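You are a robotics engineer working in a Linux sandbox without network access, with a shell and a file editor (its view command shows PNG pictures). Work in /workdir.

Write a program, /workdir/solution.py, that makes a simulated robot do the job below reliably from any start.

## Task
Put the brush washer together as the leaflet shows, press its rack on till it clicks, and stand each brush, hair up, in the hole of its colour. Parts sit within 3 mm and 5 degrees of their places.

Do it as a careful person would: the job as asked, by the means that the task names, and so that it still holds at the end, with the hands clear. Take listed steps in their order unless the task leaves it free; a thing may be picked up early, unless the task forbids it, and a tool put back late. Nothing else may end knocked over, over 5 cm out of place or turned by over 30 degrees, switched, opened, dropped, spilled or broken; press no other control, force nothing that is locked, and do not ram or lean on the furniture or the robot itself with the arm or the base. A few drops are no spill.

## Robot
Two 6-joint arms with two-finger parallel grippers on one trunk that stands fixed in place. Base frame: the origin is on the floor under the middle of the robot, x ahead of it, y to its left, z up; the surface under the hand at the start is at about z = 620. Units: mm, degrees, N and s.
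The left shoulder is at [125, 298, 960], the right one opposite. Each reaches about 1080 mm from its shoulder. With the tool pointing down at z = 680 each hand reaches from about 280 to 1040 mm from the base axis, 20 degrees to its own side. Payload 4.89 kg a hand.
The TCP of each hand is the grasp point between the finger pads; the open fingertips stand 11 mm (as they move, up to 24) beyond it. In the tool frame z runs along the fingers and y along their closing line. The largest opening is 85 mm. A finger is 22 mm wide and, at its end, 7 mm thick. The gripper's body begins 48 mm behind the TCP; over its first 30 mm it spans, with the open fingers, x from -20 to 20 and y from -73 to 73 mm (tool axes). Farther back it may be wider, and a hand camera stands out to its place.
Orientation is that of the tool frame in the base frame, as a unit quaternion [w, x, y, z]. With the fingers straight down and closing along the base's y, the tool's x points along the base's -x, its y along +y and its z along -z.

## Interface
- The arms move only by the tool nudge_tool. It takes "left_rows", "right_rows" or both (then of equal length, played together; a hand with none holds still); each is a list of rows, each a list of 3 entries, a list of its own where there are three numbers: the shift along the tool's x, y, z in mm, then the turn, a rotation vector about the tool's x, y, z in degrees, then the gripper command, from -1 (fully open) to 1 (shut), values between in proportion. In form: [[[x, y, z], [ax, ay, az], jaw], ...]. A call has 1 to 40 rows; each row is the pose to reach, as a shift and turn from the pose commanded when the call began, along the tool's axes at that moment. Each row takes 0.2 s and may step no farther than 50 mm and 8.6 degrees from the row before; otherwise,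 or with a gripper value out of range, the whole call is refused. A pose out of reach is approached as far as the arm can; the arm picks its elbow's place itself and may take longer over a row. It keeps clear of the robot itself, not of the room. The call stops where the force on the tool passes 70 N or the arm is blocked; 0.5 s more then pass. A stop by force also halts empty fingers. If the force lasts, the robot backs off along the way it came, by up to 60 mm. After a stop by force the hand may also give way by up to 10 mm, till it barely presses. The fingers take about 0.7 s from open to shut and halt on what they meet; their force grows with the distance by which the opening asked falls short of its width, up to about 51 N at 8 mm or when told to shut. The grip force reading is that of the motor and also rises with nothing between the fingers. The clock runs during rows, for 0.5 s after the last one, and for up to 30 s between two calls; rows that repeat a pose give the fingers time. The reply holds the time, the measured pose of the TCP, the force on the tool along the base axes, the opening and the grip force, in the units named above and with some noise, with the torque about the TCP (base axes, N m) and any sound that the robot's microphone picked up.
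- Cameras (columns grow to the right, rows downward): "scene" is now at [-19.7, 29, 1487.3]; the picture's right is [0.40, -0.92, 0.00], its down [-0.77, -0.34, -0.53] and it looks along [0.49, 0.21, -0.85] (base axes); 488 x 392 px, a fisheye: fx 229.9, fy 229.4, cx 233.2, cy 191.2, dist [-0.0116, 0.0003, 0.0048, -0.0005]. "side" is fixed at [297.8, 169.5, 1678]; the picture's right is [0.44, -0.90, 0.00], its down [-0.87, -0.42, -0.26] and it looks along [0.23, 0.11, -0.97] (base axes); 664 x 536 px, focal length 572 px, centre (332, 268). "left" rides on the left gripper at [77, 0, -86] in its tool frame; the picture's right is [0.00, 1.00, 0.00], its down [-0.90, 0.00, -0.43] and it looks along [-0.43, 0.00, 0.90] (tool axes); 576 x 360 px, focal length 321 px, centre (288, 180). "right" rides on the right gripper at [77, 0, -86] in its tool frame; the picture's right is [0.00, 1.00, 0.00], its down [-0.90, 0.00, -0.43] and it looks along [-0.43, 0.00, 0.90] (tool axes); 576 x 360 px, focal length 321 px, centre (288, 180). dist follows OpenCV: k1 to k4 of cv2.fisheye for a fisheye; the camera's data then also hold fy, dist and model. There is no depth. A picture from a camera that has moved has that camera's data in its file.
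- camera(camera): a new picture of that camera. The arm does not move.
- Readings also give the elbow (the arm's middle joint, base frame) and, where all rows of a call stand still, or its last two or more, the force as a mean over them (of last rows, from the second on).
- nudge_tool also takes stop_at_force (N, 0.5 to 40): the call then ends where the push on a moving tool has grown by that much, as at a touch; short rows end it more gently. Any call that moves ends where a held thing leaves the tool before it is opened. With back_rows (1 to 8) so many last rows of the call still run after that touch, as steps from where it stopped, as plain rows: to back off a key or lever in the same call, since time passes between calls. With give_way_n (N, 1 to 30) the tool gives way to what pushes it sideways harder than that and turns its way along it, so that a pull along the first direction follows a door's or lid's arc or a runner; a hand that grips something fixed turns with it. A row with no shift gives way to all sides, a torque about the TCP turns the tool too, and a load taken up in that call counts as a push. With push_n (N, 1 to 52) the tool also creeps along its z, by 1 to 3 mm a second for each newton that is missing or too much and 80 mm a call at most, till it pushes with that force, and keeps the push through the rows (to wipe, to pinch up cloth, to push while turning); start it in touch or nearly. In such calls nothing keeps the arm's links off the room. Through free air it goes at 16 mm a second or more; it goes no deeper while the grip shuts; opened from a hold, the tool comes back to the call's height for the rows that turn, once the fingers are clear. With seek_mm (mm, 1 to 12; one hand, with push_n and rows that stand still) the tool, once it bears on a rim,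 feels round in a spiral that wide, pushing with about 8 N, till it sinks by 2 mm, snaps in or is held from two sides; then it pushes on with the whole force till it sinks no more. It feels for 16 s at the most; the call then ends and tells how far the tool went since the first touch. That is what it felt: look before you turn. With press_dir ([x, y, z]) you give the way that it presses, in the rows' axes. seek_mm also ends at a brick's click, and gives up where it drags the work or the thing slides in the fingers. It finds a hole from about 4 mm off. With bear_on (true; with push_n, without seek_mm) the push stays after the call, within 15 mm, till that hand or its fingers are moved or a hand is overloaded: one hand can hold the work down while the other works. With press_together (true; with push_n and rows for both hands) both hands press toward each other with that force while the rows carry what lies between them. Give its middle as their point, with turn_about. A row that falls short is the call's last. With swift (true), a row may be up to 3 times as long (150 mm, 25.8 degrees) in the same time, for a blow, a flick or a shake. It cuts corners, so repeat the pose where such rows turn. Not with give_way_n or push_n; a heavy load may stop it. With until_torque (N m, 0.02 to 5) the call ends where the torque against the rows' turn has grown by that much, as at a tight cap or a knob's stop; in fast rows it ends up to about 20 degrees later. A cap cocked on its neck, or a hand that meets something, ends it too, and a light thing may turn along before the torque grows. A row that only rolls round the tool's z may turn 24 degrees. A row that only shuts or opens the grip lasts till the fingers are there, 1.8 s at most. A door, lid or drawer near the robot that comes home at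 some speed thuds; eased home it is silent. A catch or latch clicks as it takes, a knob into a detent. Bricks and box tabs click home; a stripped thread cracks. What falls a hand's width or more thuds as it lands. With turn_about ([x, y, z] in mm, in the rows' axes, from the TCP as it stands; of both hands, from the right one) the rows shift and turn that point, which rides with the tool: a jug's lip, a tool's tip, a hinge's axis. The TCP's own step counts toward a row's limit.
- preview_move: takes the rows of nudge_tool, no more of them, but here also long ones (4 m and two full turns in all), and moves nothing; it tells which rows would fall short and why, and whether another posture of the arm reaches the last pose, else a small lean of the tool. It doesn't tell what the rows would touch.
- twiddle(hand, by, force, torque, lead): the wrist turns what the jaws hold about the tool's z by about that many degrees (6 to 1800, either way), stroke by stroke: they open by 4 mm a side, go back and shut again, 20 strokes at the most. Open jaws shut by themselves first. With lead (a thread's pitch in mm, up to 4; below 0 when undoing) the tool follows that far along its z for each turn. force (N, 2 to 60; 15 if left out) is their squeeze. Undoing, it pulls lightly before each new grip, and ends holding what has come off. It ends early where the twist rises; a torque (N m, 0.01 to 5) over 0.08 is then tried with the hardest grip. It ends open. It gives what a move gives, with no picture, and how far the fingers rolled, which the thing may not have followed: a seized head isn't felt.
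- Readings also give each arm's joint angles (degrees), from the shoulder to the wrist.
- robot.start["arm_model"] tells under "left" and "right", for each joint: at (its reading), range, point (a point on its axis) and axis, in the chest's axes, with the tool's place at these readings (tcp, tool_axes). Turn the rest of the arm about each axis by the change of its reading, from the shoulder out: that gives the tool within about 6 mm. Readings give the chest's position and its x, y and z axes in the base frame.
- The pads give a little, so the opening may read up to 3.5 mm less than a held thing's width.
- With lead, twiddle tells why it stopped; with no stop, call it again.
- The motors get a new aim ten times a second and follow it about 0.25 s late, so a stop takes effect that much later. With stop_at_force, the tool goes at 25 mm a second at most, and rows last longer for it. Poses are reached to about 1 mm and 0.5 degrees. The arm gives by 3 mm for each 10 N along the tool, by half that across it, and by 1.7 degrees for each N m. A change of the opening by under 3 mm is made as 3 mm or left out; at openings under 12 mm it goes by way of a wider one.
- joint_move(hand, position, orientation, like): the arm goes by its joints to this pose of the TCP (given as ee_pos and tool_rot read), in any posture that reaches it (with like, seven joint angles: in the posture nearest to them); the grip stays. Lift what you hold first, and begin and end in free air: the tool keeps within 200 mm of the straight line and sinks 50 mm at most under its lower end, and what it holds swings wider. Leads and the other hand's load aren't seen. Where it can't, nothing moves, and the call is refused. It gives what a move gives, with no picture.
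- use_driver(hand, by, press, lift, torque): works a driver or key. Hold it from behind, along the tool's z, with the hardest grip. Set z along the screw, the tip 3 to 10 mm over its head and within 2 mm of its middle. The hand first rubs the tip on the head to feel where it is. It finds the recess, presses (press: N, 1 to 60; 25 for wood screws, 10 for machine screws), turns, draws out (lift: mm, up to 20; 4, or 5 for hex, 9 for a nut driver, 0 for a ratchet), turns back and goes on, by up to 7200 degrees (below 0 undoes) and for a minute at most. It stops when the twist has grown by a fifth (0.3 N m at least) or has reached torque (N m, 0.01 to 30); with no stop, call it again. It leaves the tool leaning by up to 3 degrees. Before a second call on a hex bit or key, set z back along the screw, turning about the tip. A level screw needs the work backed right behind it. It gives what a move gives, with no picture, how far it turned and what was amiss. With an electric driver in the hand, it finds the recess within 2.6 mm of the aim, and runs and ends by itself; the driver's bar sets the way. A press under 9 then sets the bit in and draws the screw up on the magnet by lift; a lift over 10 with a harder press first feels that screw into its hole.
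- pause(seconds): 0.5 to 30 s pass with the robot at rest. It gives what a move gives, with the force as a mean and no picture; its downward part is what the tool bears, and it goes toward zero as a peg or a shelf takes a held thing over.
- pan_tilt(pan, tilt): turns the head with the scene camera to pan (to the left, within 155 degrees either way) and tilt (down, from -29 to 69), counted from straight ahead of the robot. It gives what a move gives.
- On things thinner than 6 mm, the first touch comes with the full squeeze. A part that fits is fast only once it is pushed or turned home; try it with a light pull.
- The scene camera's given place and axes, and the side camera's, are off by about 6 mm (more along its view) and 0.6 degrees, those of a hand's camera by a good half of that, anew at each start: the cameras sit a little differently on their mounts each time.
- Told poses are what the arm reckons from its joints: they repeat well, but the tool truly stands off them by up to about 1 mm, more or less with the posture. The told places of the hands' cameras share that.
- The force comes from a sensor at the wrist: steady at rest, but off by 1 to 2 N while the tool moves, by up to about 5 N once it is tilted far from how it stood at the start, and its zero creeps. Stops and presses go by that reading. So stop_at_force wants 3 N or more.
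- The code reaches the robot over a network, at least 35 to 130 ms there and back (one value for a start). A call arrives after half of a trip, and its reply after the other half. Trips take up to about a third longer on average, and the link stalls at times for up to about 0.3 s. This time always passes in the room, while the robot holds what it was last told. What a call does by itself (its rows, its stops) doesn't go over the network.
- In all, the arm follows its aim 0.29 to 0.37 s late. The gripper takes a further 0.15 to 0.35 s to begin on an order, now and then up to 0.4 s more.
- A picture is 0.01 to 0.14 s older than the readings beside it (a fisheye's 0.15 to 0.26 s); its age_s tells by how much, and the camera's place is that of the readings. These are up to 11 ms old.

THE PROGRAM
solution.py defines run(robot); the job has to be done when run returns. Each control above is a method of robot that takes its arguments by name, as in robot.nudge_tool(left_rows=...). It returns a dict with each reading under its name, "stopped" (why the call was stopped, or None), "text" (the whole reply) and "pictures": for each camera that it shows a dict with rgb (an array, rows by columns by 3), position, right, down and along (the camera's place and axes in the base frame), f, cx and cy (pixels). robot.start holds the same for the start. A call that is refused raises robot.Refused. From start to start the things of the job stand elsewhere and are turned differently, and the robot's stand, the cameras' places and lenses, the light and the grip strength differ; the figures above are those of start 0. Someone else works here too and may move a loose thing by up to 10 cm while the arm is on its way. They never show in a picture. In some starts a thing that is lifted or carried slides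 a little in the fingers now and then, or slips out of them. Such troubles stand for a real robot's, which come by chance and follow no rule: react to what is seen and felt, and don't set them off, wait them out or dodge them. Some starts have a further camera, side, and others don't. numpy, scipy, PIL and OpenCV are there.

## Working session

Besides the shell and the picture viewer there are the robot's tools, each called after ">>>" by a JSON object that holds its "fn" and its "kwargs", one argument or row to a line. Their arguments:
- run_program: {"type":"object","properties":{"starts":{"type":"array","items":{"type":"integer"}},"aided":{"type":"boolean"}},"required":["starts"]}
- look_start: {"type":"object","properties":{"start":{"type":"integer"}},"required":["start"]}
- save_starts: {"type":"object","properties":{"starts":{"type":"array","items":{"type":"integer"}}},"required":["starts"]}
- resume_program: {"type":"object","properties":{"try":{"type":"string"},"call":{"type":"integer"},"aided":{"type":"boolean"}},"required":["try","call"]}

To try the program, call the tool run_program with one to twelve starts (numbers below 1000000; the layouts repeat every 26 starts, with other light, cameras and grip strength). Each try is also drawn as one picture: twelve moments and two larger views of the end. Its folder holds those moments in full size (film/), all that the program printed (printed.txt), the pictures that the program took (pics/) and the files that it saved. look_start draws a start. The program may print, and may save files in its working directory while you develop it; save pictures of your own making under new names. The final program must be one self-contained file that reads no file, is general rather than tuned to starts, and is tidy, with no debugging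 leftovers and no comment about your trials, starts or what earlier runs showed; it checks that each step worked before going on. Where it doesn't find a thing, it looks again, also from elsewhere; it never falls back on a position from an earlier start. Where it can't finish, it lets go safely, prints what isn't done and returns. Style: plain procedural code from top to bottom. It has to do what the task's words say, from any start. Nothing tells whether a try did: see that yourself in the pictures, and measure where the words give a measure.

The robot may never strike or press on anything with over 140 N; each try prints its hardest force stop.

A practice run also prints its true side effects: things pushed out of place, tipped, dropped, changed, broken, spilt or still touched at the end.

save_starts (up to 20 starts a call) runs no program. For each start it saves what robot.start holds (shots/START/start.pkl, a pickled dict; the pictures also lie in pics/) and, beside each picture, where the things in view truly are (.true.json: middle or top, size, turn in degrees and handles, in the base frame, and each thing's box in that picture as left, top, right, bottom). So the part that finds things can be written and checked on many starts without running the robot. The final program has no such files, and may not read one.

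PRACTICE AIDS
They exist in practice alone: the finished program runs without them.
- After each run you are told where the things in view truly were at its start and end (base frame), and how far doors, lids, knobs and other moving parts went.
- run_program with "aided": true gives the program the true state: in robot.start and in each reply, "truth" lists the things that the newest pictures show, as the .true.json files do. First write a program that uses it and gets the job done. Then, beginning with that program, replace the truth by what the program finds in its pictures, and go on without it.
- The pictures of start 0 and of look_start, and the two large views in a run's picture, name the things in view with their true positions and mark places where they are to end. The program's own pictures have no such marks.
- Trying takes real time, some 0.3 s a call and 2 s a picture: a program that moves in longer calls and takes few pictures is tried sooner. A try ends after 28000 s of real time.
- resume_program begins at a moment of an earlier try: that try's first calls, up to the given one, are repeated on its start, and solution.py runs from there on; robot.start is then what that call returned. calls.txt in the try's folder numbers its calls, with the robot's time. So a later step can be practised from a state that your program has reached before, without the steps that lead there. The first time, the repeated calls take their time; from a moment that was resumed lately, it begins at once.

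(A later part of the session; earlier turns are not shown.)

View /workdir/runs/034_start336/film.png

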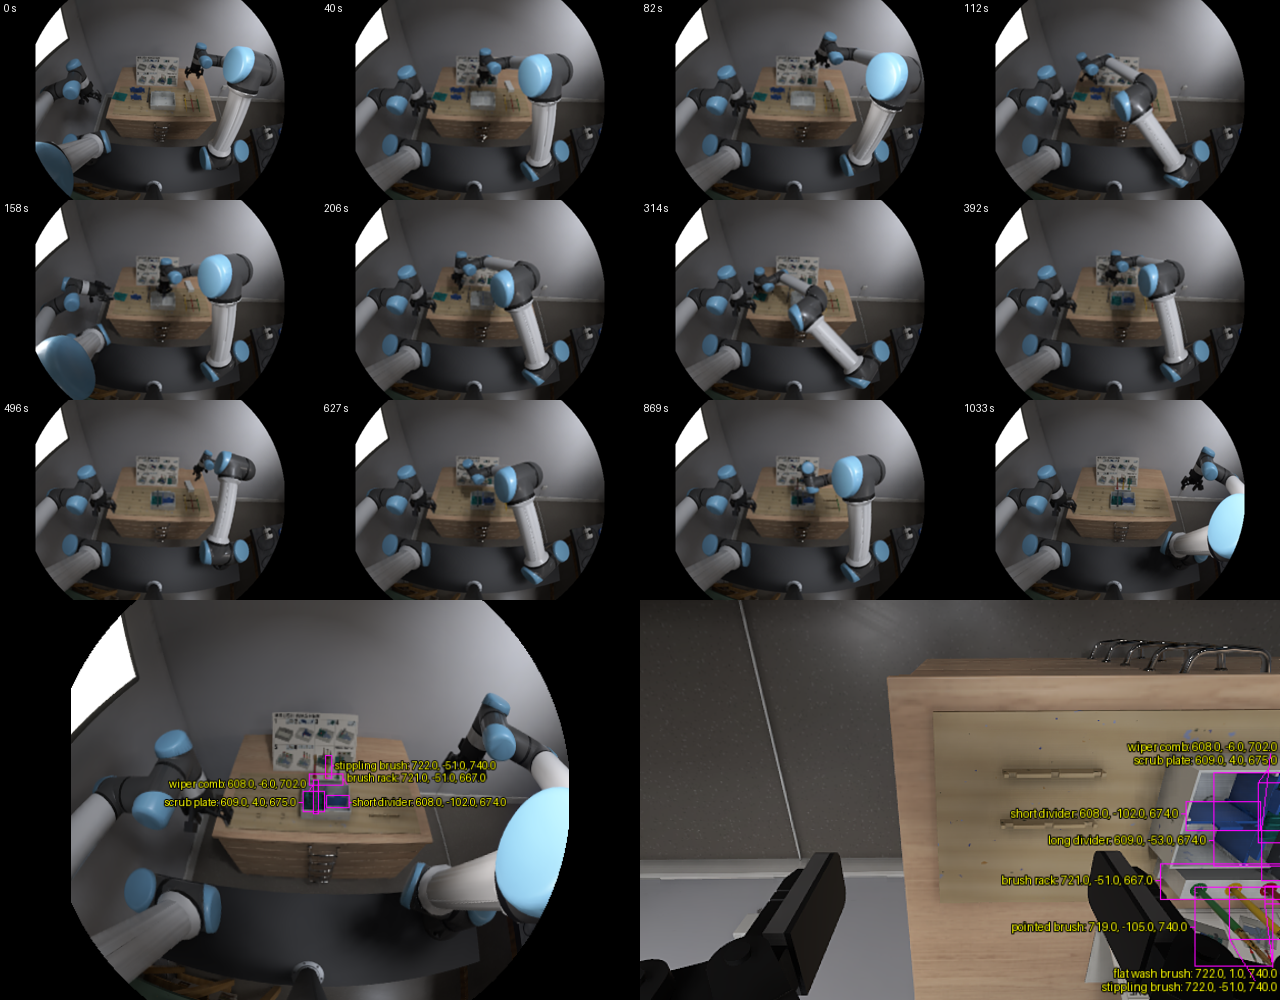

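```bash
cd /workdir && sed -n 470,660p dev/p5_job.py; ls runs/034_start336/film; for d in runs/034_*; do echo $d $(tail -1 $d/calls.txt | cut -c1-80); cat $d/printed.txt; done
```

```text
        raise Trouble(f'there was no way to pick up the {name}')
    push(hand, name, *plan)


# ---------------------------------------------------------------- putting parts in

def is_seated(name):
    """Whether a part was last seen in its place. A brush may lean in its hole, and the rack may still need pressing."""
    if name not in state.places:
        return False
    errors = [twist(inv(seat) @ state.places[name]) for seat, _ in seats(name)]
    log('seated?', name, min(errors, key=np.linalg.norm)) #DEV
    if name in BRUSHES:
        butt, mouth = apply(inv(seats(name)[0][0]) @ state.places[name], [[0, 0, 0], [0, 0, ENTRY[name]]])
        return np.hypot(*mouth[:2]) < 5 and abs(butt[2]) < 15 and slant(state.places[name] @ DOWN) < 8
    return any((np.abs(error) < (2.7, 2.7, 4.5 if name == 'rack' else 2.7, 4, 4, 4)).all() for error in errors)


def pecks(name):
    """Where a part feels for its way in: at its place, then along a spiral round it, turned a little to and fro."""
    x, y = (1.2, 1.2) if name in BRUSHES else (0.75, 0.45)
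    return [shift(x * k ** 0.5 * np.cos(2.4 * k), y * k ** 0.5 * np.sin(2.4 * k)) @ turn(z=(0, 0.5, -0.5)[k % 3])
            for k in range(12)]


def put_in(hand, name, number):
    base, entry = 'rack' if name in BRUSHES else 'basin', ENTRY[name]
    inside = entry - min(entry / 4.5, 5)
    doubt = min(inside, 12)   # a part that seems to stop within this of its seat is let go and then looked at

    def seat():
        return seats(name)[number][0]

    def over(height, aside=np.eye(4)):
        return seat() @ shift(z=height) @ aside @ inv(state.held[hand][1])

    def offset():
        return twist(inv(seat()) @ tool(hand) @ state.held[hand][1])

    def lower(height, step, limit):
        return move(hand, shift(z=height - offset()[2]) @ state.aim[hand], step, stop_at_force=limit)

    def watch():
        rest()
        if not check_hold(hand, refit_washer(base, [snap(camera) for camera in cameras])):
            raise Trouble(f'the {name} could not be made out in the hand')
        log('offset', offset()) #DEV
        if np.linalg.norm(offset()[3:]) > 45:
            raise Trouble(f'the {name} lay another way round in the hand')

    go_home(other(hand))
    if not travel(hand, over(entry + HOVER)):
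        raise Trouble(f'the {name} could not be brought over its place')
    cameras = post_watcher(hand, [over(entry), over(0), over(0) @ shift(z=-STANDOFF)])
    watch()
    for _ in range(4):
        if move(hand, over(max(entry + 6, offset()[2]))) or move(hand, over(entry + 6), 5, stop_at_force=6):
            raise Trouble(f'the {name} touched something over its place')
        watch()
        if np.abs(offset() - [0, 0, entry + 6, 0, 0, 0]).max() < 2.5:
            break
    for aside in pecks(name):
        move(hand, over(entry + 3, aside), 1, stop_at_force=4)
        log('offset', offset()) #DEV
        if not move(hand, over(entry - 8, aside), 0.7, stop_at_force=4) or offset()[2] < inside:
            break
        log('peck', offset()) #DEV
        move(hand, over(entry + 3, aside), 2)
    else:
        raise Trouble(f'the {name} found no way in')
    if offset()[2] > doubt:
        lower(doubt - 1, 4, 10)
    log('down', offset()) #DEV
    lower(-doubt, 0.7, 6)
    log('seated', offset()) #DEV
    if offset()[2] > doubt - 1:
        watch()
    if offset()[2] > doubt:
        raise Trouble(f'the {name} did not go in')
    let_go(hand)
    rest()
    result = fit(name, seat(), refit_washer(base, [snap(camera) for camera in cameras]), (2, 2, 4, 2, 2, 2))
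    log('left', name, float(result.share), float(result.weight)) #DEV
    if result.share > 0.6:
        state.places[name] = right_way_round(name, result.pose, result.views)
    else:
        inspect(name)


def press_rack():
    """Presses on the middle of the rack with shut fingers until it clicks."""
    def room_for(option):
        return tightness(option[0], [(shift(z=up) @ option[1], 0, None, world) for up in (10, 40)])

    top, world = state.places['rack'] @ shift(z=RACK_TOP), surroundings()
    options = [(lean / 10 + (not is_home(other(hand))) + abs(yaw % 180 - 90) / 90,
                (hand, top @ turn(z=yaw) @ DOWN @ turn(y=lean * side) @ shift(z=-fingertip(0))))
               for hand in HANDS for yaw in range(0, 360, 90) for lean in (0, 8, 16) for side in (-1, 1)]
    for _, (hand, T) in itertools.islice(cheapest(options, room_for), 4):
        go_home(other(hand))
        set_fingers(hand, 0)
        if travel(hand, shift(z=30) @ T):
            move(hand, shift(z=-5) @ T, 2, stop_at_force=5)
            log('touch', twist(inv(T) @ tool(hand))) #DEV
            for push in (15, 30, 42, 52):
                if not state.clicked:
                    nudge(hand, [state.aim[hand]] * 10, push_n=push, press_dir=(-tool(hand)[2, :3]).tolist())
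                    log('pressed', twist(inv(T) @ tool(hand))) #DEV
            move(hand, shift(z=30) @ T, 5)
            break
    if not state.clicked:
        raise Trouble('the rack did not click')
    state.places['rack'] = seats('rack')[0][0]


def advance(name):
    """Takes a part one stage on: into the hand, to a place for a new grip, or into its seat."""
    for hand, load in state.held.items():
        if load and load[0] != name:
            put_aside(hand)
    hand = holder_of(name)
    if not hand:
        inspect(name)
        if not is_seated(name):
            survey([loose for loose in STEPS if loose in state.last_seen])
            if not fetch(name, ways_to_pick(name)):
                bring_within_reach(name)
        return
    if name == 'rack' or state.troubles and name not in BRUSHES:
        check_hold(hand, [snap(hand)])
    for regrips, (_, planner) in enumerate(planners(name)):
        cost, goal = planner(hand, grip_of(hand))
        if cost < WORST * (1 + regrips):
            log('goal', name, regrips, float(cost), twist(inv(state.board) @ goal) if regrips else goal) #DEV
            return set_down(hand, goal) if regrips else put_in(hand, name, goal)
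    put_aside(hand)


def recover(name):
    """Gets the hands clear after a trouble. A part that keeps giving trouble is set down to be gripped anew."""
    for hand in HANDS:
        state.aim[hand] = tool(hand)
        rise(hand)
    if state.washer_lost:
        find_basin(HANDS)
    if holder_of(name) and state.troubles % 3 == 0:
        put_aside(holder_of(name))


def fit_part(name):
    """Works on a part until it has been seen in its place, starting over from where things are after a trouble."""
    state.troubles, state.clicked, upset = 0, False, False
    for _ in range(30):
        try:
            if upset:
                recover(name)
            upset = False
            if not is_seated(name):
                advance(name)
            elif name == 'rack' and not state.clicked:
                press_rack()
            else:
                return state.done.append(name)
        except (Trouble, state.robot.Refused) as trouble:
            print(f'Trying again, since {trouble}.')
            log('TROUBLE', trouble) #DEV
            state.troubles, upset = state.troubles + 1, True
            if state.troubles == 10:
                break
    raise Trouble(f'the {name} could not be put in its place')


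# ---------------------------------------------------------------- the job

def begin(robot):
    start = robot.start
    state.robot, state.reading, state.random = robot, start, np.random.default_rng(0)
    state.chest = shift(*start['chest position'])
    state.shoulders = {hand: state.chest @ shift(*start['arm_model'][hand]['point'][0]) for hand in HANDS}
    state.ranges = {hand: JOINT_RANGE.copy() for hand in HANDS}
    state.homes = {hand: joints(hand) for hand in HANDS}
    state.parked = {hand: np.concatenate(arm_balls(hand, joints(hand), OPEN)) for hand in HANDS}
    state.backward = {hand: reaches_backward(joints(hand)) for hand in HANDS}
    state.mounts = {hand: inv(tool(hand)) @ told_eye(start['pictures'][hand]) for hand in HANDS}
    state.aim = {hand: tool(hand) for hand in HANDS}
    state.opening, state.held, state.taken, state.spans = dict.fromkeys(HANDS, OPEN), dict.fromkeys(HANDS), {}, {}
    state.places, state.last_seen, state.done, state.hue_counts, state.leaflet = {}, {}, [], {}, None
    state.misses = []
    state.searching, state.washer_lost, state.clicked, state.troubles = True, False, False, 0


00_0s.png
01_40s.png
02_82s.png
03_112s.png
04_158s.png
05_206s.png
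06_314s.png
07_392s.png
08_496s.png
09_627s.png
10_869s.png
11_1033s.png
runs/034_start314 432 1258.7 s nudge_tool
The washer is assembled and the brushes stand in it.
runs/034_start316 437 1206.1 s nudge_tool
Trying again, since the rack was no longer where it had been.
The washer is assembled and the brushes stand in it.
runs/034_start318 427 1176.1 s nudge_tool
Trying again, since the rack slipped out of the fingers.
The washer is assembled and the brushes stand in it.
runs/034_start320 444 1165.1 s nudge_tool
The washer is assembled and the brushes stand in it.
runs/034_start322 418 1183.2 s nudge_tool
The washer is assembled and the brushes stand in it.
runs/034_start323 407 1030.2 s nudge_tool
The washer is assembled and the brushes stand in it.
runs/034_start325 436 1234.0 s nudge_tool
Trying again, since the scrub plate was no longer where it had been.
Trying again, since the scrub plate slipped out of the fingers.
The washer is assembled and the brushes stand in it.
runs/034_start327 493 1441.3 s nudge_tool
Trying again, since the rack was not gripped.
Trying again, since the rack was not gripped.
The washer is assembled and the brushes stand in it.
runs/034_start329 513 1686.0 s nudge_tool
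Trying again, since the comb was not gripped.
The washer is assembled and the brushes stand in it.
runs/034_start332 449 1344.9 s nudge_tool
The washer is assembled and the brushes stand in it.
runs/034_start334 407 1145.7 s nudge_tool
The washer is assembled and the brushes stand in it.
runs/034_start336 401 1033.1 s nudge_tool
The washer is assembled and the brushes stand in it.
```

```bash
cd /workdir && grep -n -i "brush" dev/p1_base.py | head -40; sed -n 1,135p dev/p5_job.py
```

```text
1:"""Assembles the brush washer and stands the brushes in its rack.
124:    """The board, the table under it, the rails of the brushes and the blocks that hold parts upright."""
133:BRUSHES = {colour + ' brush': x for colour, x in RINGS.items()}
144:       for name in BRUSHES},
147:           'rack': 'grey', **{name: name.split()[0] for name in BRUSHES}}
153:         'rack': UPRIGHT + FLAT[:1] + ON_END[:1], **dict.fromkeys(BRUSHES, ON_END[:1])}   # how a part can rest
154:STEPS = list(SEATS) + list(BRUSHES)
210:    """The edges that a part shows to a point in its frame. A brush shows its handle, whose butt counts three times."""
211:    if name not in BRUSHES:
223:    if name not in BRUSHES:
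from p4_look import *
# ---------------------------------------------------------------- choosing grips

PINCHES = {   # a point that the fingertips reach past, the axis along which they close, the width there, and a cost
    'long divider': [((x, 0, z), 'y', 4, cost) for x in (-35, 35) for z, cost in ((45, 0), (60, 1))]
                    + [((x, 0, z), 'x', 30, 1) for x in (-35, 35) for z in (71, 75)]
                    + [((0, y, 32.4), 'z', 65, 0) for y in (-2.1, 2.1)],
    'short divider': [((x, 0, z), 'y', 4, cost) for x, z, cost in ((0, 45, 0), (0, 60, 1), (-28, 40, 1), (28, 40, 1))]
                     + [((0, 0, z), 'x', 30, 1) for z in (71, 75)]
                     + [((x, y, 32.4), 'z', 65, 0) for x in (-30, 30) for y in (-2.1, 2.1)],
    'scrub plate': [((0, 26.4, z), axis, span, cost + (z - 45) / 15) for z in (45, 55, 65)
                    for axis, span, cost in (('y', 6, 0), ('x', 28, 0.5))]
                   + [((x, y, 3), 'z', 6, 2) for x in (-50, 50) for y in (-30, 30)],
    'comb': [((x, 0, 13), 'y', 8, abs(x) / 40) for x in (-55, -35, -18, 0, 18, 35, 55)]
            + [((x, 0, 15), 'z', 30, abs(x) / 100) for x in (-64, -18, 0, 18, 64)],
    'rack': [((x, 0, z), 'y', 34, abs(x) / 30 + (z - 35) / 15) for x in (-45, -25, 0, 25, 45) for z in (35, 48)]
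            + [((x, 0, 31), 'z', 62, abs(x) / 50) for x in (-52, -26, 0, 26, 52)],
    **{name: [((0, 0, z), 'y', 10.5, abs(z - 110) / 30) for z in (80, 95, 110, 125)] for name in BRUSHES}}
RAKE = 'green brush'   # its ferrule is round, so it can be held there to push things with its butt
PINCHES[RAKE].append(((0, 0, 152), 'y', 9, 6))
ENTRY = {'long divider': 65, 'short divider': 65, 'scrub plate': 65, 'comb': 11, 'rack': 7,
         **dict.fromkeys(BRUSHES, RACK_TOP - HOLE_FLOOR)}   # how high over its seat a part begins to go in
STANDS = {'long divider': FLAT, 'short divider': FLAT, 'comb': ON_END, 'rack': UPRIGHT + ON_END,
          'scrub plate': UPRIGHT + [turn(x=35)],   # let go on its edge like this, it settles upright
          **dict.fromkeys(BRUSHES, ON_END[:1])}   # how a part is set down for its last grip
LIES = {'scrub plate': RESTS['scrub plate'], 'comb': UPRIGHT + [turn(x=100), turn(x=-100)], 'rack': FLAT}   # and before
IN_THE_PADS = np.array([1, 0, 1, 0, 1, 0])   # the ways in which a part can slide and turn between the fingers
PADS = np.array([[0, 0, 3, 24]])   # a ball round them
STANDOFF, HOVER = 50, 40
ROOM_TO_LET_GO = 9
WORST = 25   # the highest cost of a move that is still made


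def pad_contact(name, G, span):
    """The area in which a pad meets a part, for a tool pose in the part's frame."""
    tip, areas = fingertip(span), []
    x, z = (grid.ravel() for grid in np.meshgrid(np.arange(-10.25, 11, 1.5), np.arange(tip - 0.75, tip - 37, -1.5)))
    for side in (-1, 1):
        points = apply(G, np.c_[x, np.full_like(x, side * (span / 2 - 0.7)), z])[:, None]
        areas.append(((points > SHAPES[name][:, 0]) & (points < SHAPES[name][:, 1])).all(2).any(1).sum() * 1.5 ** 2)
    return min(areas)


@lru_cache(None)
def grips(name):
    """The ways to hold a part: the tool's pose in the part's frame, the width, the opening on approach, a cost."""
    axes, found = {'x': turn(z=90), 'y': np.eye(4), 'z': turn(x=90)}, []
    reaches = [(0, 16), (0, 11), (0, 7), (0, 3.5)] + [(corner, depth) for corner in (-11, 11) for depth in (12, 6, 2)]
    angles = range(0, 360, 9)
    for (point, axis, span, cost), angle, (corner, depth) in itertools.product(PINCHES[name], angles, reaches):
        G = shift(*point) @ axes[axis] @ DOWN @ turn(y=angle) @ shift(corner, 0, depth - fingertip(span))
        area = pad_contact(name, G, span)
        if area > 6 and (corner == 0 or angle % 90):
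            cost += (16 - depth) / 6 + abs(corner) / 7 + max(45 / np.sqrt(area) - 3, 0)
            for flipped, room in itertools.product((G, G @ turn(z=180)), (18, 9)):
                overhang = max(apply(inv(flipped), lattice(SHAPES[name]))[..., 0].max() - 65, 0)
                end_on = max(70 - np.hypot(*apply(flipped, CAMERA[:3])[:2]), 0) * (name in BRUSHES)
                found.append(SimpleNamespace(pose=flipped, width=span, opening=min(span + room, OPEN),
                                             cost=cost + (room < 18) / 2 + overhang / 50 + end_on / 30))
    return found


def slant(T):
    """How far a tool pose is from pointing straight down."""
    return np.degrees(np.arccos(np.clip(-T[2, 2], -1, 1)))


def leaning(T):
    """A cost for a tool pose that does not point straight down."""
    return (slant(T) / 35) ** 2 if slant(T) < 62 and abs(T[2, 1]) < 0.7 else np.inf


def tightness(hand, checks):
    """A cost for little room around the arm. Each check is a tool pose, an opening, a load and the surroundings."""
    cost = 0
    for T, opening, load, world in checks:
        q = solve(hand, T)
        gap = clearance(hand, q, opening, load, world, state.parked[other(hand)])
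        if gap < 0.3:
            return np.inf
        cost = max(cost, 3 / gap + strain(hand, q))
    return cost


def placing_cost(hand, name, grip, T, rise, full, bare):
    """The cost of lowering a part to a pose and letting go. The surroundings are given with and without it there."""
    P, opening = T @ grip.pose, min(grip.width + ROOM_TO_LET_GO, OPEN)
    checks = [(P @ shift(z=-back), opening, None, full) for back in (0, STANDOFF / 2, STANDOFF)]
    return tightness(hand, checks + [(shift(z=rise) @ P, grip.width, (name, inv(grip.pose)), bare)])


def seats(name):
    """The poses in which a part may end, each with a cost."""
    if name in BRUSHES:
        hole = state.places['rack'] @ shift(BRUSHES[name], 0, HOLE_FLOOR)
        return [(hole @ turn(z=90 + roll), 0 if roll % 180 == 0 else 4) for roll in range(0, 360, 30)]
    return [(state.places['basin'] @ SEATS[name] @ turn(z=roll), 0) for roll in (0, 180)[:1 + (name in REVERSIBLE)]]


def seat_planner(name):
    """Gives a function that tells, for a hand and a grip, the cost of its best seat and that seat's number."""
    options, bare, known = seats(name), surroundings(without=[name]), {}
    worlds = [surroundings(more={name: seat}) for seat, _ in options]

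    def best_seat(hand, grip):
        key = hand, grip.pose.tobytes()
        if key not in known:
            costs = [(cost, n) for n, (seat, cost) in enumerate(options) if slant(seat @ grip.pose) < 75]
            known[key] = next(cheapest(costs, lambda n: placing_cost(
                hand, name, grip, options[n][0], ENTRY[name] + HOVER, worlds[n], bare)), (np.inf, None))
        return known[key]

    return best_seat


def suitable_grips(name, T, attitudes):
    """The grips that suit a part both at a pose and in one of the attitudes, with their costs, the cheapest first."""
    costs = [(grip.cost + leaning(T @ grip.pose) + min(leaning(A @ grip.pose) for A in attitudes), grip)
             for grip in grips(name) if T[2, :3] @ grip.pose[:3, 2] < 0]
    return sorted((entry for entry in costs if entry[0] < WORST), key=lambda entry: entry[0])


def mistrust(name, grip):
    """A cost for a grip that is like those that have failed."""
    return sum(4 for part, G in state.misses if part == name and np.abs(G - grip.pose).max(0) @ [1, 1, 1, 0.05] < 1.5)


def pick_options(name, T, attitudes, onward, patience):
    """Yields the cost, the hand and the grip of the ways to pick up a part at a pose.

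    It is to be set down in one of the attitudes, at a cost that the onward function tells.
    """
    full, bare = surroundings(more={name: T}), surroundings(without=[name])
    waiting = {hand: 0 if is_home(other(hand)) else 0.3 for hand in HANDS}
    options = [(cost + mistrust(name, grip) + waiting[hand] + state.random.uniform(0, 2 * state.troubles), (hand, grip))
```

```bash
cd /workdir && sed -n 205,346p dev/p5_job.py; sed -n 660,720p dev/p5_job.py; cat dev/x_rel.py; cat dev/build.sh; for d in runs/03[0-3]*; do echo == $d; cat $d/printed.txt | head -30; done
```

```text
def ways_to_pick(name):
    """Yields a few ways to pick up a part: first those that take it straight to its place."""
    for stage, patience in zip(planners(name), (40, 8, 2)):
        yield from itertools.islice(pick_options(name, state.places[name], *stage, patience), 4)


# ---------------------------------------------------------------- taking and letting go

def holder_of(name):
    return next((hand for hand, load in state.held.items() if load and load[0] == name), None)


def grip_of(hand):
    """The grip on a held part: the one that was taken, with what the part has since slid and turned in the pads."""
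    slide = twist(inv(state.held[hand][1] @ state.taken[hand])) * IN_THE_PADS
    return SimpleNamespace(pose=state.taken[hand] @ pose(slide), width=state.spans[hand])


def take(hand, name, grip):
    """Comes up to a part, looks once more, grips it and lifts it. False if the hand cannot get there."""
    go_home(other(hand))
    set_fingers(hand, grip.opening)
    if not travel(hand, state.places[name] @ grip.pose @ shift(z=-STANDOFF)):
        return False
    rest()
    result = fit(name, state.places[name], [snap(hand)], (1.5, 1.5, 1, 0.5, 0.5, 0.7))
    if result.share < 0.55 and result.weight > 4:
        raise Trouble(f'the {name} was no longer where it had been')
    goal, stroke = result.pose @ grip.pose, fingertip(grip.width) - fingertip(grip.opening)
    on_floor = gap_to_things(carry(goal, hand_balls(round(grip.width))), surroundings(without=[name])) < 1.8
    if not move(hand, goal @ shift(z=-STANDOFF)) and not move(hand, goal @ shift(z=-4), 5, stop_at_force=6):
        if move(hand, goal @ shift(z=on_floor * (stroke + 3)), 0.7, stop_at_force=4):
            move(hand, tool(hand) @ shift(z=-stroke - 0.5))
        log('arrived', twist(inv(goal) @ tool(hand))) #DEV
        if apart(tool(hand), goal)[0] < stroke + 4:
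            set_fingers(hand, 0)
    if abs(width(hand) - grip.width + 0.5) > 2.5 or state.opening[hand]:
        set_fingers(hand, grip.opening)
        move(hand, goal @ shift(z=-STANDOFF))
        state.misses.append((name, grip.pose))
        raise Trouble(f'the {name} was not gripped')
    state.taken[hand] = grip.pose @ pose(twist(inv(goal) @ tool(hand)) * IN_THE_PADS)
    state.held[hand], state.spans[hand] = (name, inv(state.taken[hand])), width(hand)
    del state.places[name]
    stopped = move(hand, shift(z=STANDOFF) @ state.aim[hand], 5, stop_at_force=30)
    if stopped:
        raise Trouble(f'the {name} could not be lifted: {stopped}')
    return True


def let_go(hand):
    """Takes the push off, opens the fingers a little and draws them back.

    An upright brush is first raised just off its butt, since a strain in the grip would flick it against its hole.
    """
    name, H = state.held[hand]
    move(hand, shift(z=1.4 if name in BRUSHES and (tool(hand) @ H)[2, 2] > 0.9 else 0) @ tool(hand))
    state.places[name], state.held[hand] = tool(hand) @ H, None
    set_fingers(hand, min(state.spans[hand] + ROOM_TO_LET_GO, OPEN))
    move(hand, state.aim[hand] @ shift(z=-STANDOFF), 8)


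def fetch(name, options):
    """Picks a part up in the first of these ways that the hand can get to. Gives that hand, or None."""
    for _, (hand, grip) in options:
        log('pick', name, hand, float(_), twist(grip.pose), grip.opening) #DEV
        if take(hand, name, grip):
            return hand
    return None


def post_watcher(hand, poses):
    """Has the other hand look at a held part from the side, clear of these tool poses. Gives the cameras to use."""
    name, flat = state.held[hand][0], np.cross(tool(hand)[:3, 1], [0, 0, 1])
    angles = [q for q in (solve(hand, T) for T in poses) if q is not None]
    keep_out = [np.concatenate(arm_balls(hand, q, width(hand) + ROOM_TO_LET_GO)) for q in angles]
    points = np.r_[points_on(name), points_on(name) - [0, 0, 30]]
    seen = look([other(hand)], points, 270, 38, [flat, -flat], name, keep_out)
    return [hand, other(hand)] if seen else [hand]


def check_hold(hand, views):
    """Sees how a part lies between the fingers, where it can slide and turn. The hand's own view comes first.

    False if the part could not be made out.
    """
    name, H, frame = state.held[hand][0], inv(grip_of(hand).pose), views[0].holder
    result = best_fit(name, [frame @ H], views, (1.5, 0.4, 1.5, 0.3, 1, 0.3), frame)
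    if result.share < 0.88 or name == 'rack' and ring_match(result.pose, views) < 0.5:
        down, farthest = -frame[2, :3] * [1, 0, 1], 96 if result.share < 0.6 else 48
        slid = [frame @ shift(*sag * down) @ turn(y=angle) @ H
                for sag in range(0, farthest + 1, 12) for angle in range(-30, 31, 15)]
        slid = [T for T in slid if gap_between(carry(T, part_balls(name)), carry(frame, PADS)) < 0]
        wide = best_fit(name, slid or [frame @ H], views, (6, 0.5, 6, 0.3, 6, 0.3), frame)
        result = wide if wide.merit > 1.1 * max(result.merit, 0) + 2.5 else result
    log('hold?', name, float(result.share), float(result.weight)) #DEV
    if result.share < 0.6:
        return False
    T = right_way_round(name, result.pose, result.views)
    state.taken[hand] = inv(T) @ result.pose @ state.taken[hand]
    state.held[hand] = name, inv(result.views[0].holder) @ T
    log('hold', name, twist(state.held[hand][1] @ inv(H))) #DEV
    return True


def set_down(hand, T):
    """Lowers a held part to a resting pose until it touches, and lets go."""
    name = state.held[hand][0]

    def over(height):
        return shift(z=height) @ T @ inv(state.held[hand][1])

    make_room(hand)
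    if not travel(hand, over(HOVER)):
        raise Trouble(f'the {name} could not be brought to a free place')
    rest()
    check_hold(hand, [snap(hand)])
    if not move(hand, over(HOVER)) and not move(hand, over(5), 5, stop_at_force=5):
        move(hand, over(-12), 0.7, stop_at_force=4)
    log('stood', twist(inv(T) @ tool(hand) @ state.held[hand][1])) #DEV
    let_go(hand)


def put_aside(hand):
    """Sets a held part down at a free place: as it can rest, or else as it is held, if need be from a little above."""
    name = state.held[hand][0]
    as_held = things(None)[name].copy()
    as_held[:3, 3] = 0
    for attitudes, drop in itertools.product((STANDS[name] + LIES.get(name, []), [as_held]), (0, 10, 25)):
        T = stand_planner(name, attitudes, lambda T: 0, drop)(hand, grip_of(hand))[1]
        if T is not None:
            return set_down(hand, T)
    raise Trouble(f'there was no free place for the {name}')


# ---------------------------------------------------------------- pushing a part to where it can be gripped

SHUT_FINGERS = SimpleNamespace(pose=DOWN @ shift(z=-fingertip(0)), width=0)   # as if they held a rod up to their tips
RUN_UP, LONGEST_PUSH = 6, 85


def look_over():
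    """Looks at the finished washer from several sides. Gives the parts that none of the looks shows in their places."""
    unseen, views = list(STEPS), []
    while unseen and len(views) < 4:
        views.append(look_at(HANDS, 'basin', views, distance=380, elevation=58))
        view = refit_washer('basin', views[-1:])
        fits = {name: fit(name, state.places[name], view, (1.5,) * 6) for name in unseen}
        log('over', [(name[:3], round(float(r.share), 2), round(r.weight)) for name, r in fits.items()]) #DEV
        unseen = [name for name in unseen if fits[name].share < 0.6 or fits[name].weight < 4]
    return unseen


def clear_hands():
    """Sets down what is still held and takes both hands away from the work."""
    for hand in sorted(HANDS, key=lambda hand: bool(state.held[hand])) * 2:
        try:
            state.aim[hand] = tool(hand)
            rise(hand)
            if state.held[hand]:
                put_aside(hand)
            go_home(hand)
        except (Trouble, state.robot.Refused) as trouble:
            print(f'While clearing the hands, {trouble}.')


def run(robot):
    robot = counted(robot) #DEV
    begin(robot)
    try:
        get_bearings()
        for name in STEPS:
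            log('=====', name) #DEV
            fit_part(name)
        left = look_over()
    except (Trouble, robot.Refused) as trouble:
        print(f'Stopping, since {trouble}.')
        left = [name for name in STEPS if name not in state.done]
    clear_hands()
    print('Not in place: ' + ', '.join(left) + '.' if left else 'The washer is assembled and the brushes stand in it.')
import numpy as np
from scipy.spatial.transform import Rotation
RISE = 1.4
def run(robot):
    r = robot.start
    hand = min(('left', 'right'), key=lambda h: r[h + '_width'])
    w, x, y, z = r[hand + '_tool_rot']; R = Rotation.from_quat([x, y, z, w]).as_matrix()
    p0 = np.array(r[hand + '_ee_pos'])
    def go(rows):
        o = robot.nudge_tool(**{hand + '_rows': rows}); print(np.round(np.array(o[hand + '_ee_pos']) - p0, 1), o[hand + '_wrist_force']); return o
    go([[(R.T @ [0, 0, RISE]).tolist(), [0, 0, 0], 1]] * 2)
    jaw = 1 - 2 * 19.5 / 85
    go([[[0, 0, 0], [0, 0, 0], jaw]] * 3)
    go([[[0, 0, -7 * k], [0, 0, 0], jaw] for k in range(1, 8)])
    robot.pause(seconds=2)
#!/bin/bash
# usage: build.sh dev|final [job file] [out]
cd /workdir/dev
job=${2:-p5_job.py}; out=${3:-/workdir/solution.py}
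if [ "$1" = final ]; then
  cat p1_base.py p2_arm.py p3_see.py p4_look.py $job | sed -E 's/^from p[0-9]_[a-z]+ import \*$/\n/' | grep -v '#DEV' > $out
else
  cat p1_base.py p0_dev.py p2_arm.py p3_see.py p4_look.py $job | sed -E 's/^from p[0-9]_[a-z]+ import \*$/\n/' > $out
fi
python3 -m py_compile $out && wc -l $out
== runs/030_start263
[ 1.  -0.4  1. ] [2.0, -0.1, 0.9]
[ 1.  -0.4  1.1] [2.0, 0.1, 1.1]
[-33.4   0.   36.1] [2.3, -0.1, 0.6]
== runs/031_start276
[ 0.  -0.2  0.9] [1.3, 1.7, 1.3]
[ 0.  -0.2  1. ] [1.0, 2.0, 1.1]
[-20.1 -20.6  40.6] [1.0, 1.3, 1.4]
== runs/032_start285
[0.2 0.  0.6] [-0.7, -1.1, 0.1]
[0.2 0.1 0.7] [-0.2, -1.2, 0.3]
[-35.9   0.3  35.4] [-0.2, -1.0, -0.4]
== runs/033_start272
[-0.1  0.   1. ] [-1.9, -1.2, 0.5]
[-0.1 -0.1  1. ] [-1.7, -1.2, 0.6]
[-34.8   0.2  36.5] [-1.4, -1.1, 0.4]
```

```bash
cd /workdir && sed -n 95,240p dev/p1_base.py; cat dev/p0_dev.py
```

```text
             box(back, 65.9, -80, 80, 6.8, 13.8), box(101.5, 105.6, -80, 80, 6.8, 13.8)]
    for s in (-1, 1):
        boxes += [box(front + wall, back - wall, s * 105, s * (105 - wall), floor, rim),
                  box(65.9, 101.5, s * 76, s * 80, 6.8, 13.8),
                  box(middle + s * 2.6, middle + s * 6.4, wall - 105, wall - 100, floor, rim)]
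    for x, s in ((front, 1), (back, -1)):
        inner = x + s * wall
        boxes += [box(x, inner, -105, 40.2, floor, rim), box(x, inner, 49.8, 105, floor, rim),
                  box(x, inner, 40.2, 49.8, floor, 59)]
        boxes += [box(inner, inner + s * 5, t * 2.6, t * 6.4, floor, rim) for t in (-1, 1)]
    return boxes


def long_divider_boxes():
    boxes = [box(-70.3, 70.3, -1.9, 1.9, 0, 64.8)]
    for s in (-1, 1):
        boxes += [box(s * 20.2, s * 49.8, -1.9, 1.9, 64.8, 81), box(s * 2.6, s * 6.3, -1.9, -6.9, 0, 64.8)]
    return boxes


def comb_boxes():
    boxes = [box(-82.9, 82.9, -3.85, 3.85, 0, 16), box(-30, 30, -3.85, 3.85, 16, 30)]
    for s in (-1, 1):
        boxes += [box(s * 37.7, s * 49.9, -3.85, 3.85, 16, 30), box(s * 54.1, s * 82.9, -3.85, 3.85, 16, 30)]
        boxes += [box(s * 76.2, s * 82.9, t * 3.85, t * 7.8, 0, 7.4) for t in (-1, 1)]
    return boxes


def board_boxes():
    """The board, the table under it, the rails of the brushes and the blocks that hold parts upright."""
    boxes = [box(-165, 165, -440, 440, -9, 0), box(-210, 510, -500, 500, -629, -9)]
    boxes += [box(x - 3, x + 3, -342, -196, 0, 21) for x in (-79, 3)]
    for x, span in ((80, 50), (-5, 30), (-108, 55)):
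        boxes += [box(x - 12, x + 12, y - 8, y + 8, 0, 15) for y in (240 - span, 240 + span)]
    return boxes


RINGS = {'red': -52.0, 'yellow': 0.0, 'green': 52.0}
BRUSHES = {colour + ' brush': x for colour, x in RINGS.items()}
RACK_TOP, HOLE_FLOOR = 62, 5.5
HANDLE = np.array([[0, 2.9], [49, 4.2], [99, 5.3], [141, 5.3]])   # place along it, radius
SHAPES = {name: np.array(boxes) for name, boxes in {
    'basin': basin_boxes(),
    'long divider': long_divider_boxes(),
    'short divider': [box(-48.6, 48.6, -1.9, 1.9, 0, 64.8), box(-14.8, 14.8, -1.9, 1.9, 64.8, 81)],
    'scrub plate': [box(-69.7, 69.7, -45.8, 45.8, 0, 3.9), box(-13.9, 13.9, 23.6, 29.2, 3.9, 82)],
    'comb': comb_boxes(),
    'rack': [box(-75, 75, -16.85, 16.85, 0, RACK_TOP)],
    **{name: [box(-4, 4, -4, 4, 0, 40), box(-5.4, 5.4, -5.4, 5.4, 40, 143), box(-4, 4, -4, 4, 143, 195)]
       for name in BRUSHES},
}.items()}
COLOURS = {'basin': 'grey', 'long divider': 'blue', 'short divider': 'blue', 'scrub plate': 'teal', 'comb': 'grey',
           'rack': 'grey', **{name: name.split()[0] for name in BRUSHES}}
SEATS = {'long divider': shift(-29.6, 0, 5), 'short divider': shift(-29.6, -51.6, 5) @ turn(z=90),
         'scrub plate': shift(-29.6, 53.9, 5), 'comb': shift(-29.6, 45, 59), 'rack': shift(83.7, 0, 6.8) @ turn(z=-90)}
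UPRIGHT, ON_END, FLAT = [np.eye(4)], [turn(y=90), turn(y=-90)], [turn(x=90), turn(x=-90)]
RESTS = {'basin': UPRIGHT, 'long divider': UPRIGHT + FLAT, 'short divider': UPRIGHT + FLAT[:1],
         'scrub plate': UPRIGHT + [turn(x=-102), turn(x=132)], 'comb': UPRIGHT + [turn(x=100)] + ON_END[:1],
         'rack': UPRIGHT + FLAT[:1] + ON_END[:1], **dict.fromkeys(BRUSHES, ON_END[:1])}   # how a part can rest
STEPS = list(SEATS) + list(BRUSHES)
REVERSIBLE = ('short divider', 'comb')

BOARD = np.array(board_boxes())
TABLE = BOARD[1]
TABLE_TOP, BOARD_THICKNESS, RAIL_HEIGHT = 620, 9, 15
ROOM = np.array([box(520, 700, -1500, 1100, -629, 2000), box(-1500, 700, 890, 1100, -629, 2000),
                 box(-1500, -400, -1500, -780, -629, 230)])   # two walls and a workbench
LAMP, LAMP_PLACE = np.array([box(-175, 175, -7, 97, -122, 122)]), shift(-476, 376, 870) @ turn(z=-8) @ turn(x=4)
TRUNK = np.array([box(-120, 170, -555, 555, -230, -160), box(-125, -35, -45, 45, -160, 450),
                  box(-140, 40, -90, 90, 450, 640)])
LEAFLET_WIDTH, LEAFLET_DEPTH, LEAFLET_HEIGHT = 420, 193, 265


def middle(name):
    return (SHAPES[name].min((0, 1)) + SHAPES[name].max((0, 1))) / 2


def centre(name, T):
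    return apply(T, middle(name))


def circle(place, radius, count=10):
    """A level circle as short straight pieces."""
    a = np.linspace(0, 2 * np.pi, count + 1)
    rim = place + radius / np.cos(np.pi / count) ** 0.8 * np.c_[np.cos(a), np.sin(a), 0 * a]
    return np.stack([rim[:-1], rim[1:]], 1)


@lru_cache(None)
def creases(name):
    """The edges of a part, as short pieces given by their two ends."""
    boxes, found, axes = SHAPES[name], {}, np.eye(3)
    quadrants = 0.02 * np.array(list(itertools.product((-1, 1), repeat=2)))
    longest = 16 if name == 'basin' else 10
    for b, a in itertools.product(boxes, range(3)):
        u, v = (a + 1) % 3, (a + 2) % 3
        cuts = np.unique(np.clip(boxes[:, :, a], b[0, a], b[1, a]))
        for cu, cv in itertools.product(b[:, u], b[:, v]):
            foot = cu * axes[u] + cv * axes[v]
            stretches = foot + np.outer((cuts[1:] + cuts[:-1]) / 2, axes[a])
            probes = (stretches[:, None] + quadrants @ axes[[u, v]])[:, :, None]
            filled = ((probes > boxes[:, 0]) & (probes < boxes[:, 1])).all(-1).any(-1).sum(-1)
            for is_edge, run in itertools.groupby(range(len(stretches)), lambda i: filled[i] % 2):
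                run = list(run)
                low, high = cuts[run[0]], cuts[run[-1] + 1]
                ends = foot + np.outer(np.linspace(low, high, int(np.ceil((high - low) / longest)) + 1), axes[a])
                if is_edge:
                    found.update({tuple(np.round(p + q, 2)): (p, q) for p, q in zip(ends, ends[1:])})
    pieces = np.array(list(found.values()))
    if name == 'rack':
        pieces = np.concatenate([pieces] + [circle([x, 0, RACK_TOP + 0.05], 12.25) for x in RINGS.values()])
    return pieces


def edges(name, eye):
    """The edges that a part shows to a point in its frame. A brush shows its handle, whose butt counts three times."""
    if name not in BRUSHES:
        return creases(name)
    z = np.linspace(0, HANDLE[-1, 0], 15)
    axis, radius, near = np.outer(z, [0, 0, 1]), np.interp(z, *HANDLE.T)[:, None], unit(eye * [1, 1, 0])
    sides = np.stack([axis + s * radius * np.cross(near, [0, 0, 1]) for s in (-1, 1)], 1)
    butt, neck = sides[0] + 0.6 * radius[0] * near * np.sign(eye[2]), sides[-1] + 0.9 * radius[-1] * near
    return np.concatenate([np.stack([sides[:-1], sides[1:]], 2).reshape(-1, 2, 3), [butt, butt, butt, neck]])


@lru_cache(None)
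def lumps(name):
    """The convex pieces of a part that have its colour, as points."""
    if name not in BRUSHES:
        return lattice(SHAPES[name])
    rims = [circle([0, 0, z], radius)[:, 0] for z, radius in HANDLE]
    return np.array([np.r_[a, b] for a, b in zip(rims, rims[1:])])


def resting(name, attitude):
    """The pose of a part that is turned like this and rests with its middle over the origin."""
    T = attitude @ shift(*-middle(name))
    return shift(z=-apply(T, lattice(SHAPES[name]))[..., 2].min()) @ T
import time as _time
DEV = {'n': 0, 't0': _time.time(), 'pics': True, 'dir': '.'}
def log(*a):
    import numpy as np
    def f(x):
        if isinstance(x, np.ndarray): return np.array2string(np.round(x, 2), max_line_width=200, suppress_small=True)
        if isinstance(x, float): return '%.2f' % x
        return str(x)
    with open(DEV['dir'] + '/log.txt', 'a') as o:
        o.write('%6.1f c%d ' % (state.reading.get('clock', 0), DEV.get('calls', 0)) + ' '.join(map(f, a)) + '\n')
def remarks():
    keys = ('clock', 'left_', 'right_', 'chest', 'head', 'left joints allow', 'right joints allow')
    return ' | '.join(l for l in state.reading['text'].split('\n') if l.strip() and not l.startswith(keys))
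def overlay(name, T, view, s=1.5):
    im = cv2.resize((255 * (np.clip(view.rgb[:, :, ::-1], 0, 255) / 255.) ** .7).astype(np.uint8), None, fx=s, fy=s, interpolation=cv2.INTER_CUBIC)
    C = eye(view)
    pieces = apply(T, edges(name, apply(inv(T), C[:3, 3])))
    ok = in_sight(pieces.mean(1), C[:3, 3], screens(name), view.arms) & (apply(inv(C), pieces)[..., 2].min(1) > 20)
    if name not in BRUSHES: ok &= in_sight(pieces.mean(1), C[:3, 3], [(T, SHAPES[name])], slack=0)
    for p, q in project(view, pieces[ok]):
        p, q = p * .75 + q * .25, p * .25 + q * .75
        cv2.line(im, tuple((((p + .5) * s - .5) * 16).astype(int).tolist()), tuple((((q + .5) * s - .5) * 16).astype(int).tolist()), (255, 0, 255), 1, cv2.LINE_AA, 4)
    return cv2.rotate(im, cv2.ROTATE_180)
def show(name, T, views, share, weight, x):
    DEV['n'] += 1
    log('  fit', DEV['n'], name, len(views), 'share', float(share), 'w', round(weight), 'x', x[:6], 'at', twist(T), *(['mount', x[6:12]] if abs(x[6]) > .01 else []))
    if DEV['pics']:
        cv2.imwrite(DEV['dir'] + '/f%03d.jpg' % DEV['n'], np.concatenate([overlay(name, T, v) for v in views[-2:]], 1), [1, 85])
class counted:
    def __init__(self, robot): self.r = robot
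    def __getattr__(self, k):
        v = getattr(self.r, k)
        if k in ('start', 'Refused'): return v
        def call(**kw):
            DEV['calls'] = DEV.get('calls', 0) + 1
            out = v(**kw)
            if k == 'camera' and DEV['pics']:
                import pickle
                pic = out['pictures'][kw['camera']]
                keep = {a: b for a, b in vars(state).items() if a != 'robot'}
                keep['reading'] = {a: b for a, b in state.reading.items() if a != 'pictures'}
                pickle.dump((kw['camera'], pic, keep), open('c%03d.pkl' % DEV['calls'], 'wb'))
                log('snap', kw['camera'], 'cpu', _time.process_time())
            return out
        return call
```

```bash
cd /workdir && cat dev/p4_look.py
```

```text
from p3_see import *
# ---------------------------------------------------------------- looking

POOR_VIEWS = {'rack': [(0, 0, 1.5), (0.4, 0, 0), (-0.4, 0, 0)],
              **dict.fromkeys(BRUSHES, [(0, 0, 1), (0, 0, -1)])}   # directions in which a look tells little


def cheapest(options, extra, patience=40):
    """Yields options, the cheapest first. Their extra cost is worked out for at most so many possible ones ahead."""
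    waiting = []
    for n, (cost, option) in enumerate(sorted(options, key=lambda entry: entry[0]) + [(np.inf, None)]):
        while waiting and (waiting[0][0] <= cost or len(waiting) >= patience):
            yield heapq.heappop(waiting)[::2]
        total = np.inf if option is None else cost + extra(option)
        if total < np.inf:
            heapq.heappush(waiting, (total, n, option))


def strain(hand, q):
    """A cost that grows as a joint nears the end of its range."""
    return 3 / (np.abs(q - state.ranges[hand]).min() + 2)


def neighbour_of(hand):
    """Balls over the other arm as it will stand: where it is while it holds something, or else at home."""
    return arm_now(other(hand)) if state.held[other(hand)] else state.parked[other(hand)]


def make_room(hand):
    if not state.held[other(hand)]:
        go_home(other(hand))


def look(hands, points, distance, elevation, shun=(), name=None, keep_out=()):
    """Takes a picture of some points with one of the hands, if possible not along the directions to shun.

    Gives None if there is no place to take it from.
    """
    target, world, solids = points.mean(0), surroundings(), screens(name)
    neighbours = {hand: neighbour_of(hand) for hand in hands}
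    options = []
    for heading, steeper in itertools.product(range(0, 360, 15), (0, 14, -14, -26, 28)):
        gaze = shift(*target) @ turn(z=heading) @ turn(y=elevation + steeper - 90) @ DOWN
        alike = sum(max(side @ turn(z=heading)[:3, 0] + 0.3, 0) ** 2 for side in shun)
        for hand, farther in itertools.product(hands, (0, 60, 140, 220, 280, 340, 420)):
            T = gaze @ shift(z=-distance - farther) @ turn(y=AIM) @ shift(*-state.mounts[hand][:3, 3])
            q = solve(hand, T)
            if q is not None:
                cost = np.abs(q - joints(hand)).mean() / 40 + abs(steeper) / 20 + farther / 60 + 3 * alike
                options.append((cost + strain(hand, q) + (not is_home(other(hand))), (hand, T, q)))

    def hindrance(option):
        hand, T, q = option
        load, beside = state.held[hand], np.concatenate([neighbours[hand], *keep_out])
        if clearance(hand, q, width(hand) if load else OPEN, load, world, beside) < 22:
            return np.inf
        arms = np.concatenate([neighbours[hand][neighbours[hand][:, 3] > 2], *arm_balls(hand, q, OPEN)[:3]])
        hidden = 1 - in_sight(points, (T @ state.mounts[hand])[:3, 3], solids, arms).mean()
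        return 6 * hidden + 15 * hidden ** 2

    for _, (hand, T, _) in itertools.islice(cheapest(options, hindrance, 100), 6):
        make_room(hand)
        if travel(hand, T):
            set_fingers(hand, state.opening[hand] if state.held[hand] else OPEN)
            rest()
            log('look', hand, name, round(np.linalg.norm((T @ state.mounts[hand])[:3, 3] - target))) #DEV
            return snap(hand)
    return None


def headings(views, target):
    return [unit((target - eye(view)[:3, 3]) * [1, 1, 0]) for view in views]


def points_on(name):
    """Some points of a part where it now is, spread around its middle."""
    T, points = things(None)[name], part_balls(name)[:, :3]
    points = apply(T, points[::len(points) // 25 + 1])
    return points - points.mean(0) + centre(name, T)


def look_at(hands, name, earlier=(), distance=240, elevation=60, shun=()):
    """Takes a picture of a part, from another side than the earlier ones."""
    points = points_on(name)
    view = look(hands, points, distance, elevation, [*headings(earlier, points.mean(0)), *shun], name)
    if view is None:
        raise Trouble(f'there was no place from which to see the {name}')
    return view


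def move_washer(change):
    """Notes a change in the pose of the basin. What has been fitted to it goes along."""
    for name in ['basin'] + state.done:
        state.places[name] = change @ state.places[name]


def refit_washer(name, views):
    """Notes where the washer stands by one of its parts in the first view. Gives the views shifted to agree on that."""
    result = fit(name, state.places[name], views, (3, 3, 1, 0.2, 0.2, 1), slack=2.5)
    log('washer', name, float(result.share), float(result.weight)) #DEV
    if result.share < 0.6:
        state.washer_lost = True
        raise Trouble(f'the {name} was not where it had been')
    back = views[0].holder @ inv(result.views[0].holder)
    move_washer(back @ result.pose @ inv(state.places[name]))
    for view in result.views:
        view.holder = back @ view.holder
    return result.views


def find_board():
    """Finds the table with the head's camera, turning the head until it shows."""
    view = view_of('scene', state.robot.start['pictures']['scene'])
    for pan in (0, 40, -40, 80, -80, None):
        state.board, quality = scan_for_board(view)
        log('board', twist(state.board), float(quality)) #DEV
        if quality > 0.45:
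            return view
        if pan is not None:
            note(state.robot.pan_tilt(pan=pan, tilt=55))
            rest(1)
            view = snap('scene')
    raise Trouble('the table with the basin was not found')


def find_basin(hands):
    """Looks for the basin, with what has been fitted to it, about where it was last seen."""
    def fit_at(T):
        move_washer(T @ inv(state.places['basin']))
        return fit('basin', T, views[-1:], (12, 12, 4, 1, 1, 4))

    last, views = state.places['basin'], []
    for distance in (400, 400, 480, 480):
        views.append(look_at(hands, 'basin', views, distance, elevation=72))
        washer = {name: state.places.pop(name) for name in ['basin'] + state.done}
        guesses = [shift(*T[:2, 3] - last[:2, 3]) @ last @ turn(z=yaw) @ shift(x=back)
                   for overlap, T in search('basin', views[-1], UPRIGHT) if overlap > 0.45
                   for yaw in (0, (twist(inv(last) @ T)[5] + 90) % 180 - 90) for back in (0, -20)]
        state.places.update(washer)
        result = fit_at(max(map(fit_at, guesses + [last]), key=lambda result: result.merit).pose)
        state.washer_lost = result.share < 0.78 or result.weight < 60
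        log('basin', len(guesses), float(result.share), float(result.weight), twist(result.pose)) #DEV
        found = last if state.washer_lost else shift(z=last[2, 3] - result.pose[2, 3]) @ level(result.pose)
        move_washer(found @ inv(state.places['basin']))
        if not state.washer_lost:
            return
    raise Trouble('the basin was not found')


def calibrate(hand, doubt):
    """Works out how a hand's camera sits on its mount, from pictures of the basin taken from several sides.

    The doubt tells by about how many mm the basin's place may be off.
    """
    views, told = [], state.mounts[hand]
    for _ in range(6):
        views.append(look_at([hand], 'basin', views, distance=280, elevation=68))
        if len(views) >= 3:
            spread = np.array([1, 1, 0.4, 0.04, 0.04, 0.3]) * doubt
            rough = fit('basin', state.places['basin'], views, spread, calibrate=True)
            result = fit('basin', rough.pose, views, spread / 2, calibrate=True)
            if result.share > 0.7:
                move_washer(result.pose @ inv(state.places['basin']))
                return views
            state.mounts[hand] = told
    raise Trouble(f'the pictures of the {hand} camera did not agree')


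def survey(names):
    """Looks over the table, patch by patch and from changing sides, until these parts have been seen."""
    patches = [(0, 300), (0, -300), (150, -330), (150, 330), (-90, 300), (-90, -300), (0, 0), (170, 0)]
    for name in set(names) & set(state.last_seen) - set(things(None)):
        here = tuple(apply(inv(state.board), state.last_seen[name])[:2])
        patches = sorted(patches + [here], key=lambda patch: np.hypot(*np.subtract(patch, here)))
    views, state.searching = {patch: [] for patch in patches}, True
    for x, y in patches * 2:
        missing = [name for name in STEPS if name not in things(None)]
        if not set(missing) & set(names):
            break
        points = apply(state.board, lattice(np.array([box(x - 90, x + 90, y - 130, y + 130, 90, 90)]), 3)[0])
        view = look(HANDS, points, 400, 72, headings(views[x, y], points.mean(0)))
        if view:
            views[x, y].append(view)
            spot(missing, view)
    state.searching = False


def inspect(name):
    """Looks closely at a part from two sides or more, to know its pose and which way round it lies."""
    views = []
    for _ in range(7):
        if name not in state.places:
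            survey([name])
        if name not in state.places:
            break
        T, hands = state.places[name], [views[0].camera] if views else HANDS
        shun, standing = [T[:3, :3] @ side for side in POOR_VIEWS.get(name, [])], name in BRUSHES and T[2, 2] > 0.8
        views.append(look_at(hands, name, views, elevation=38 if standing else 60, shun=shun))
        recheck([loose for loose in STEPS if loose not in state.done + [name]], views[-1])
        result = best_fit(name, lookalikes(name, T), views, LOOSE)
        if result.share < 0.85:
            result = max(filter(None, (result, fit_anyhow(name, views))), key=lambda result: result.merit)
        log('inspect', name, len(views), float(result.share), twist(inv(state.board) @ result.pose)) #DEV
        state.places[name] = unrolled(result.pose) if name in BRUSHES else result.pose
        if result.share < (0.65 if views[1:] else 0.5):
            forget(name)
            views = []
        elif len(views) > (2 if result.share < 0.8 or name == 'rack' and ring_match(result.pose, views) < 1.5 else 1):
            return
    raise Trouble(f'the {name} could not be made out')


def get_bearings():
    """Finds the table, a place for each arm to wait, the true mounts of the cameras, the leaflet and the parts."""
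    scene = find_board()
    state.places['basin'] = state.board
    find_basin(['right'])
    state.board = level(state.places['basin'])
    for hand in ('right', 'left'):
        choose_home(hand)
        go_home(hand)
    log('homes', *state.homes.values(), state.ranges['left'][1]) #DEV
    near, far = sorted(HANDS, key=lambda hand: (state.backward[hand] or state.ranges[hand][1, 1] <= 0,
                                                apart(state.shoulders[hand], state.board)[0]))
    views = calibrate(near, 5) + calibrate(far, 0.5)
    state.board = level(state.places['basin'])
    front = look(HANDS, apply(state.board, [[210, y, 30] for y in (-200, 0, 200)]), 480, 55)
    state.leaflet = scan_for_leaflet([view for view in (scene, front, *views) if view])[0]
    log('leaflet', twist(inv(state.board) @ state.leaflet)) #DEV
    survey(STEPS)
```

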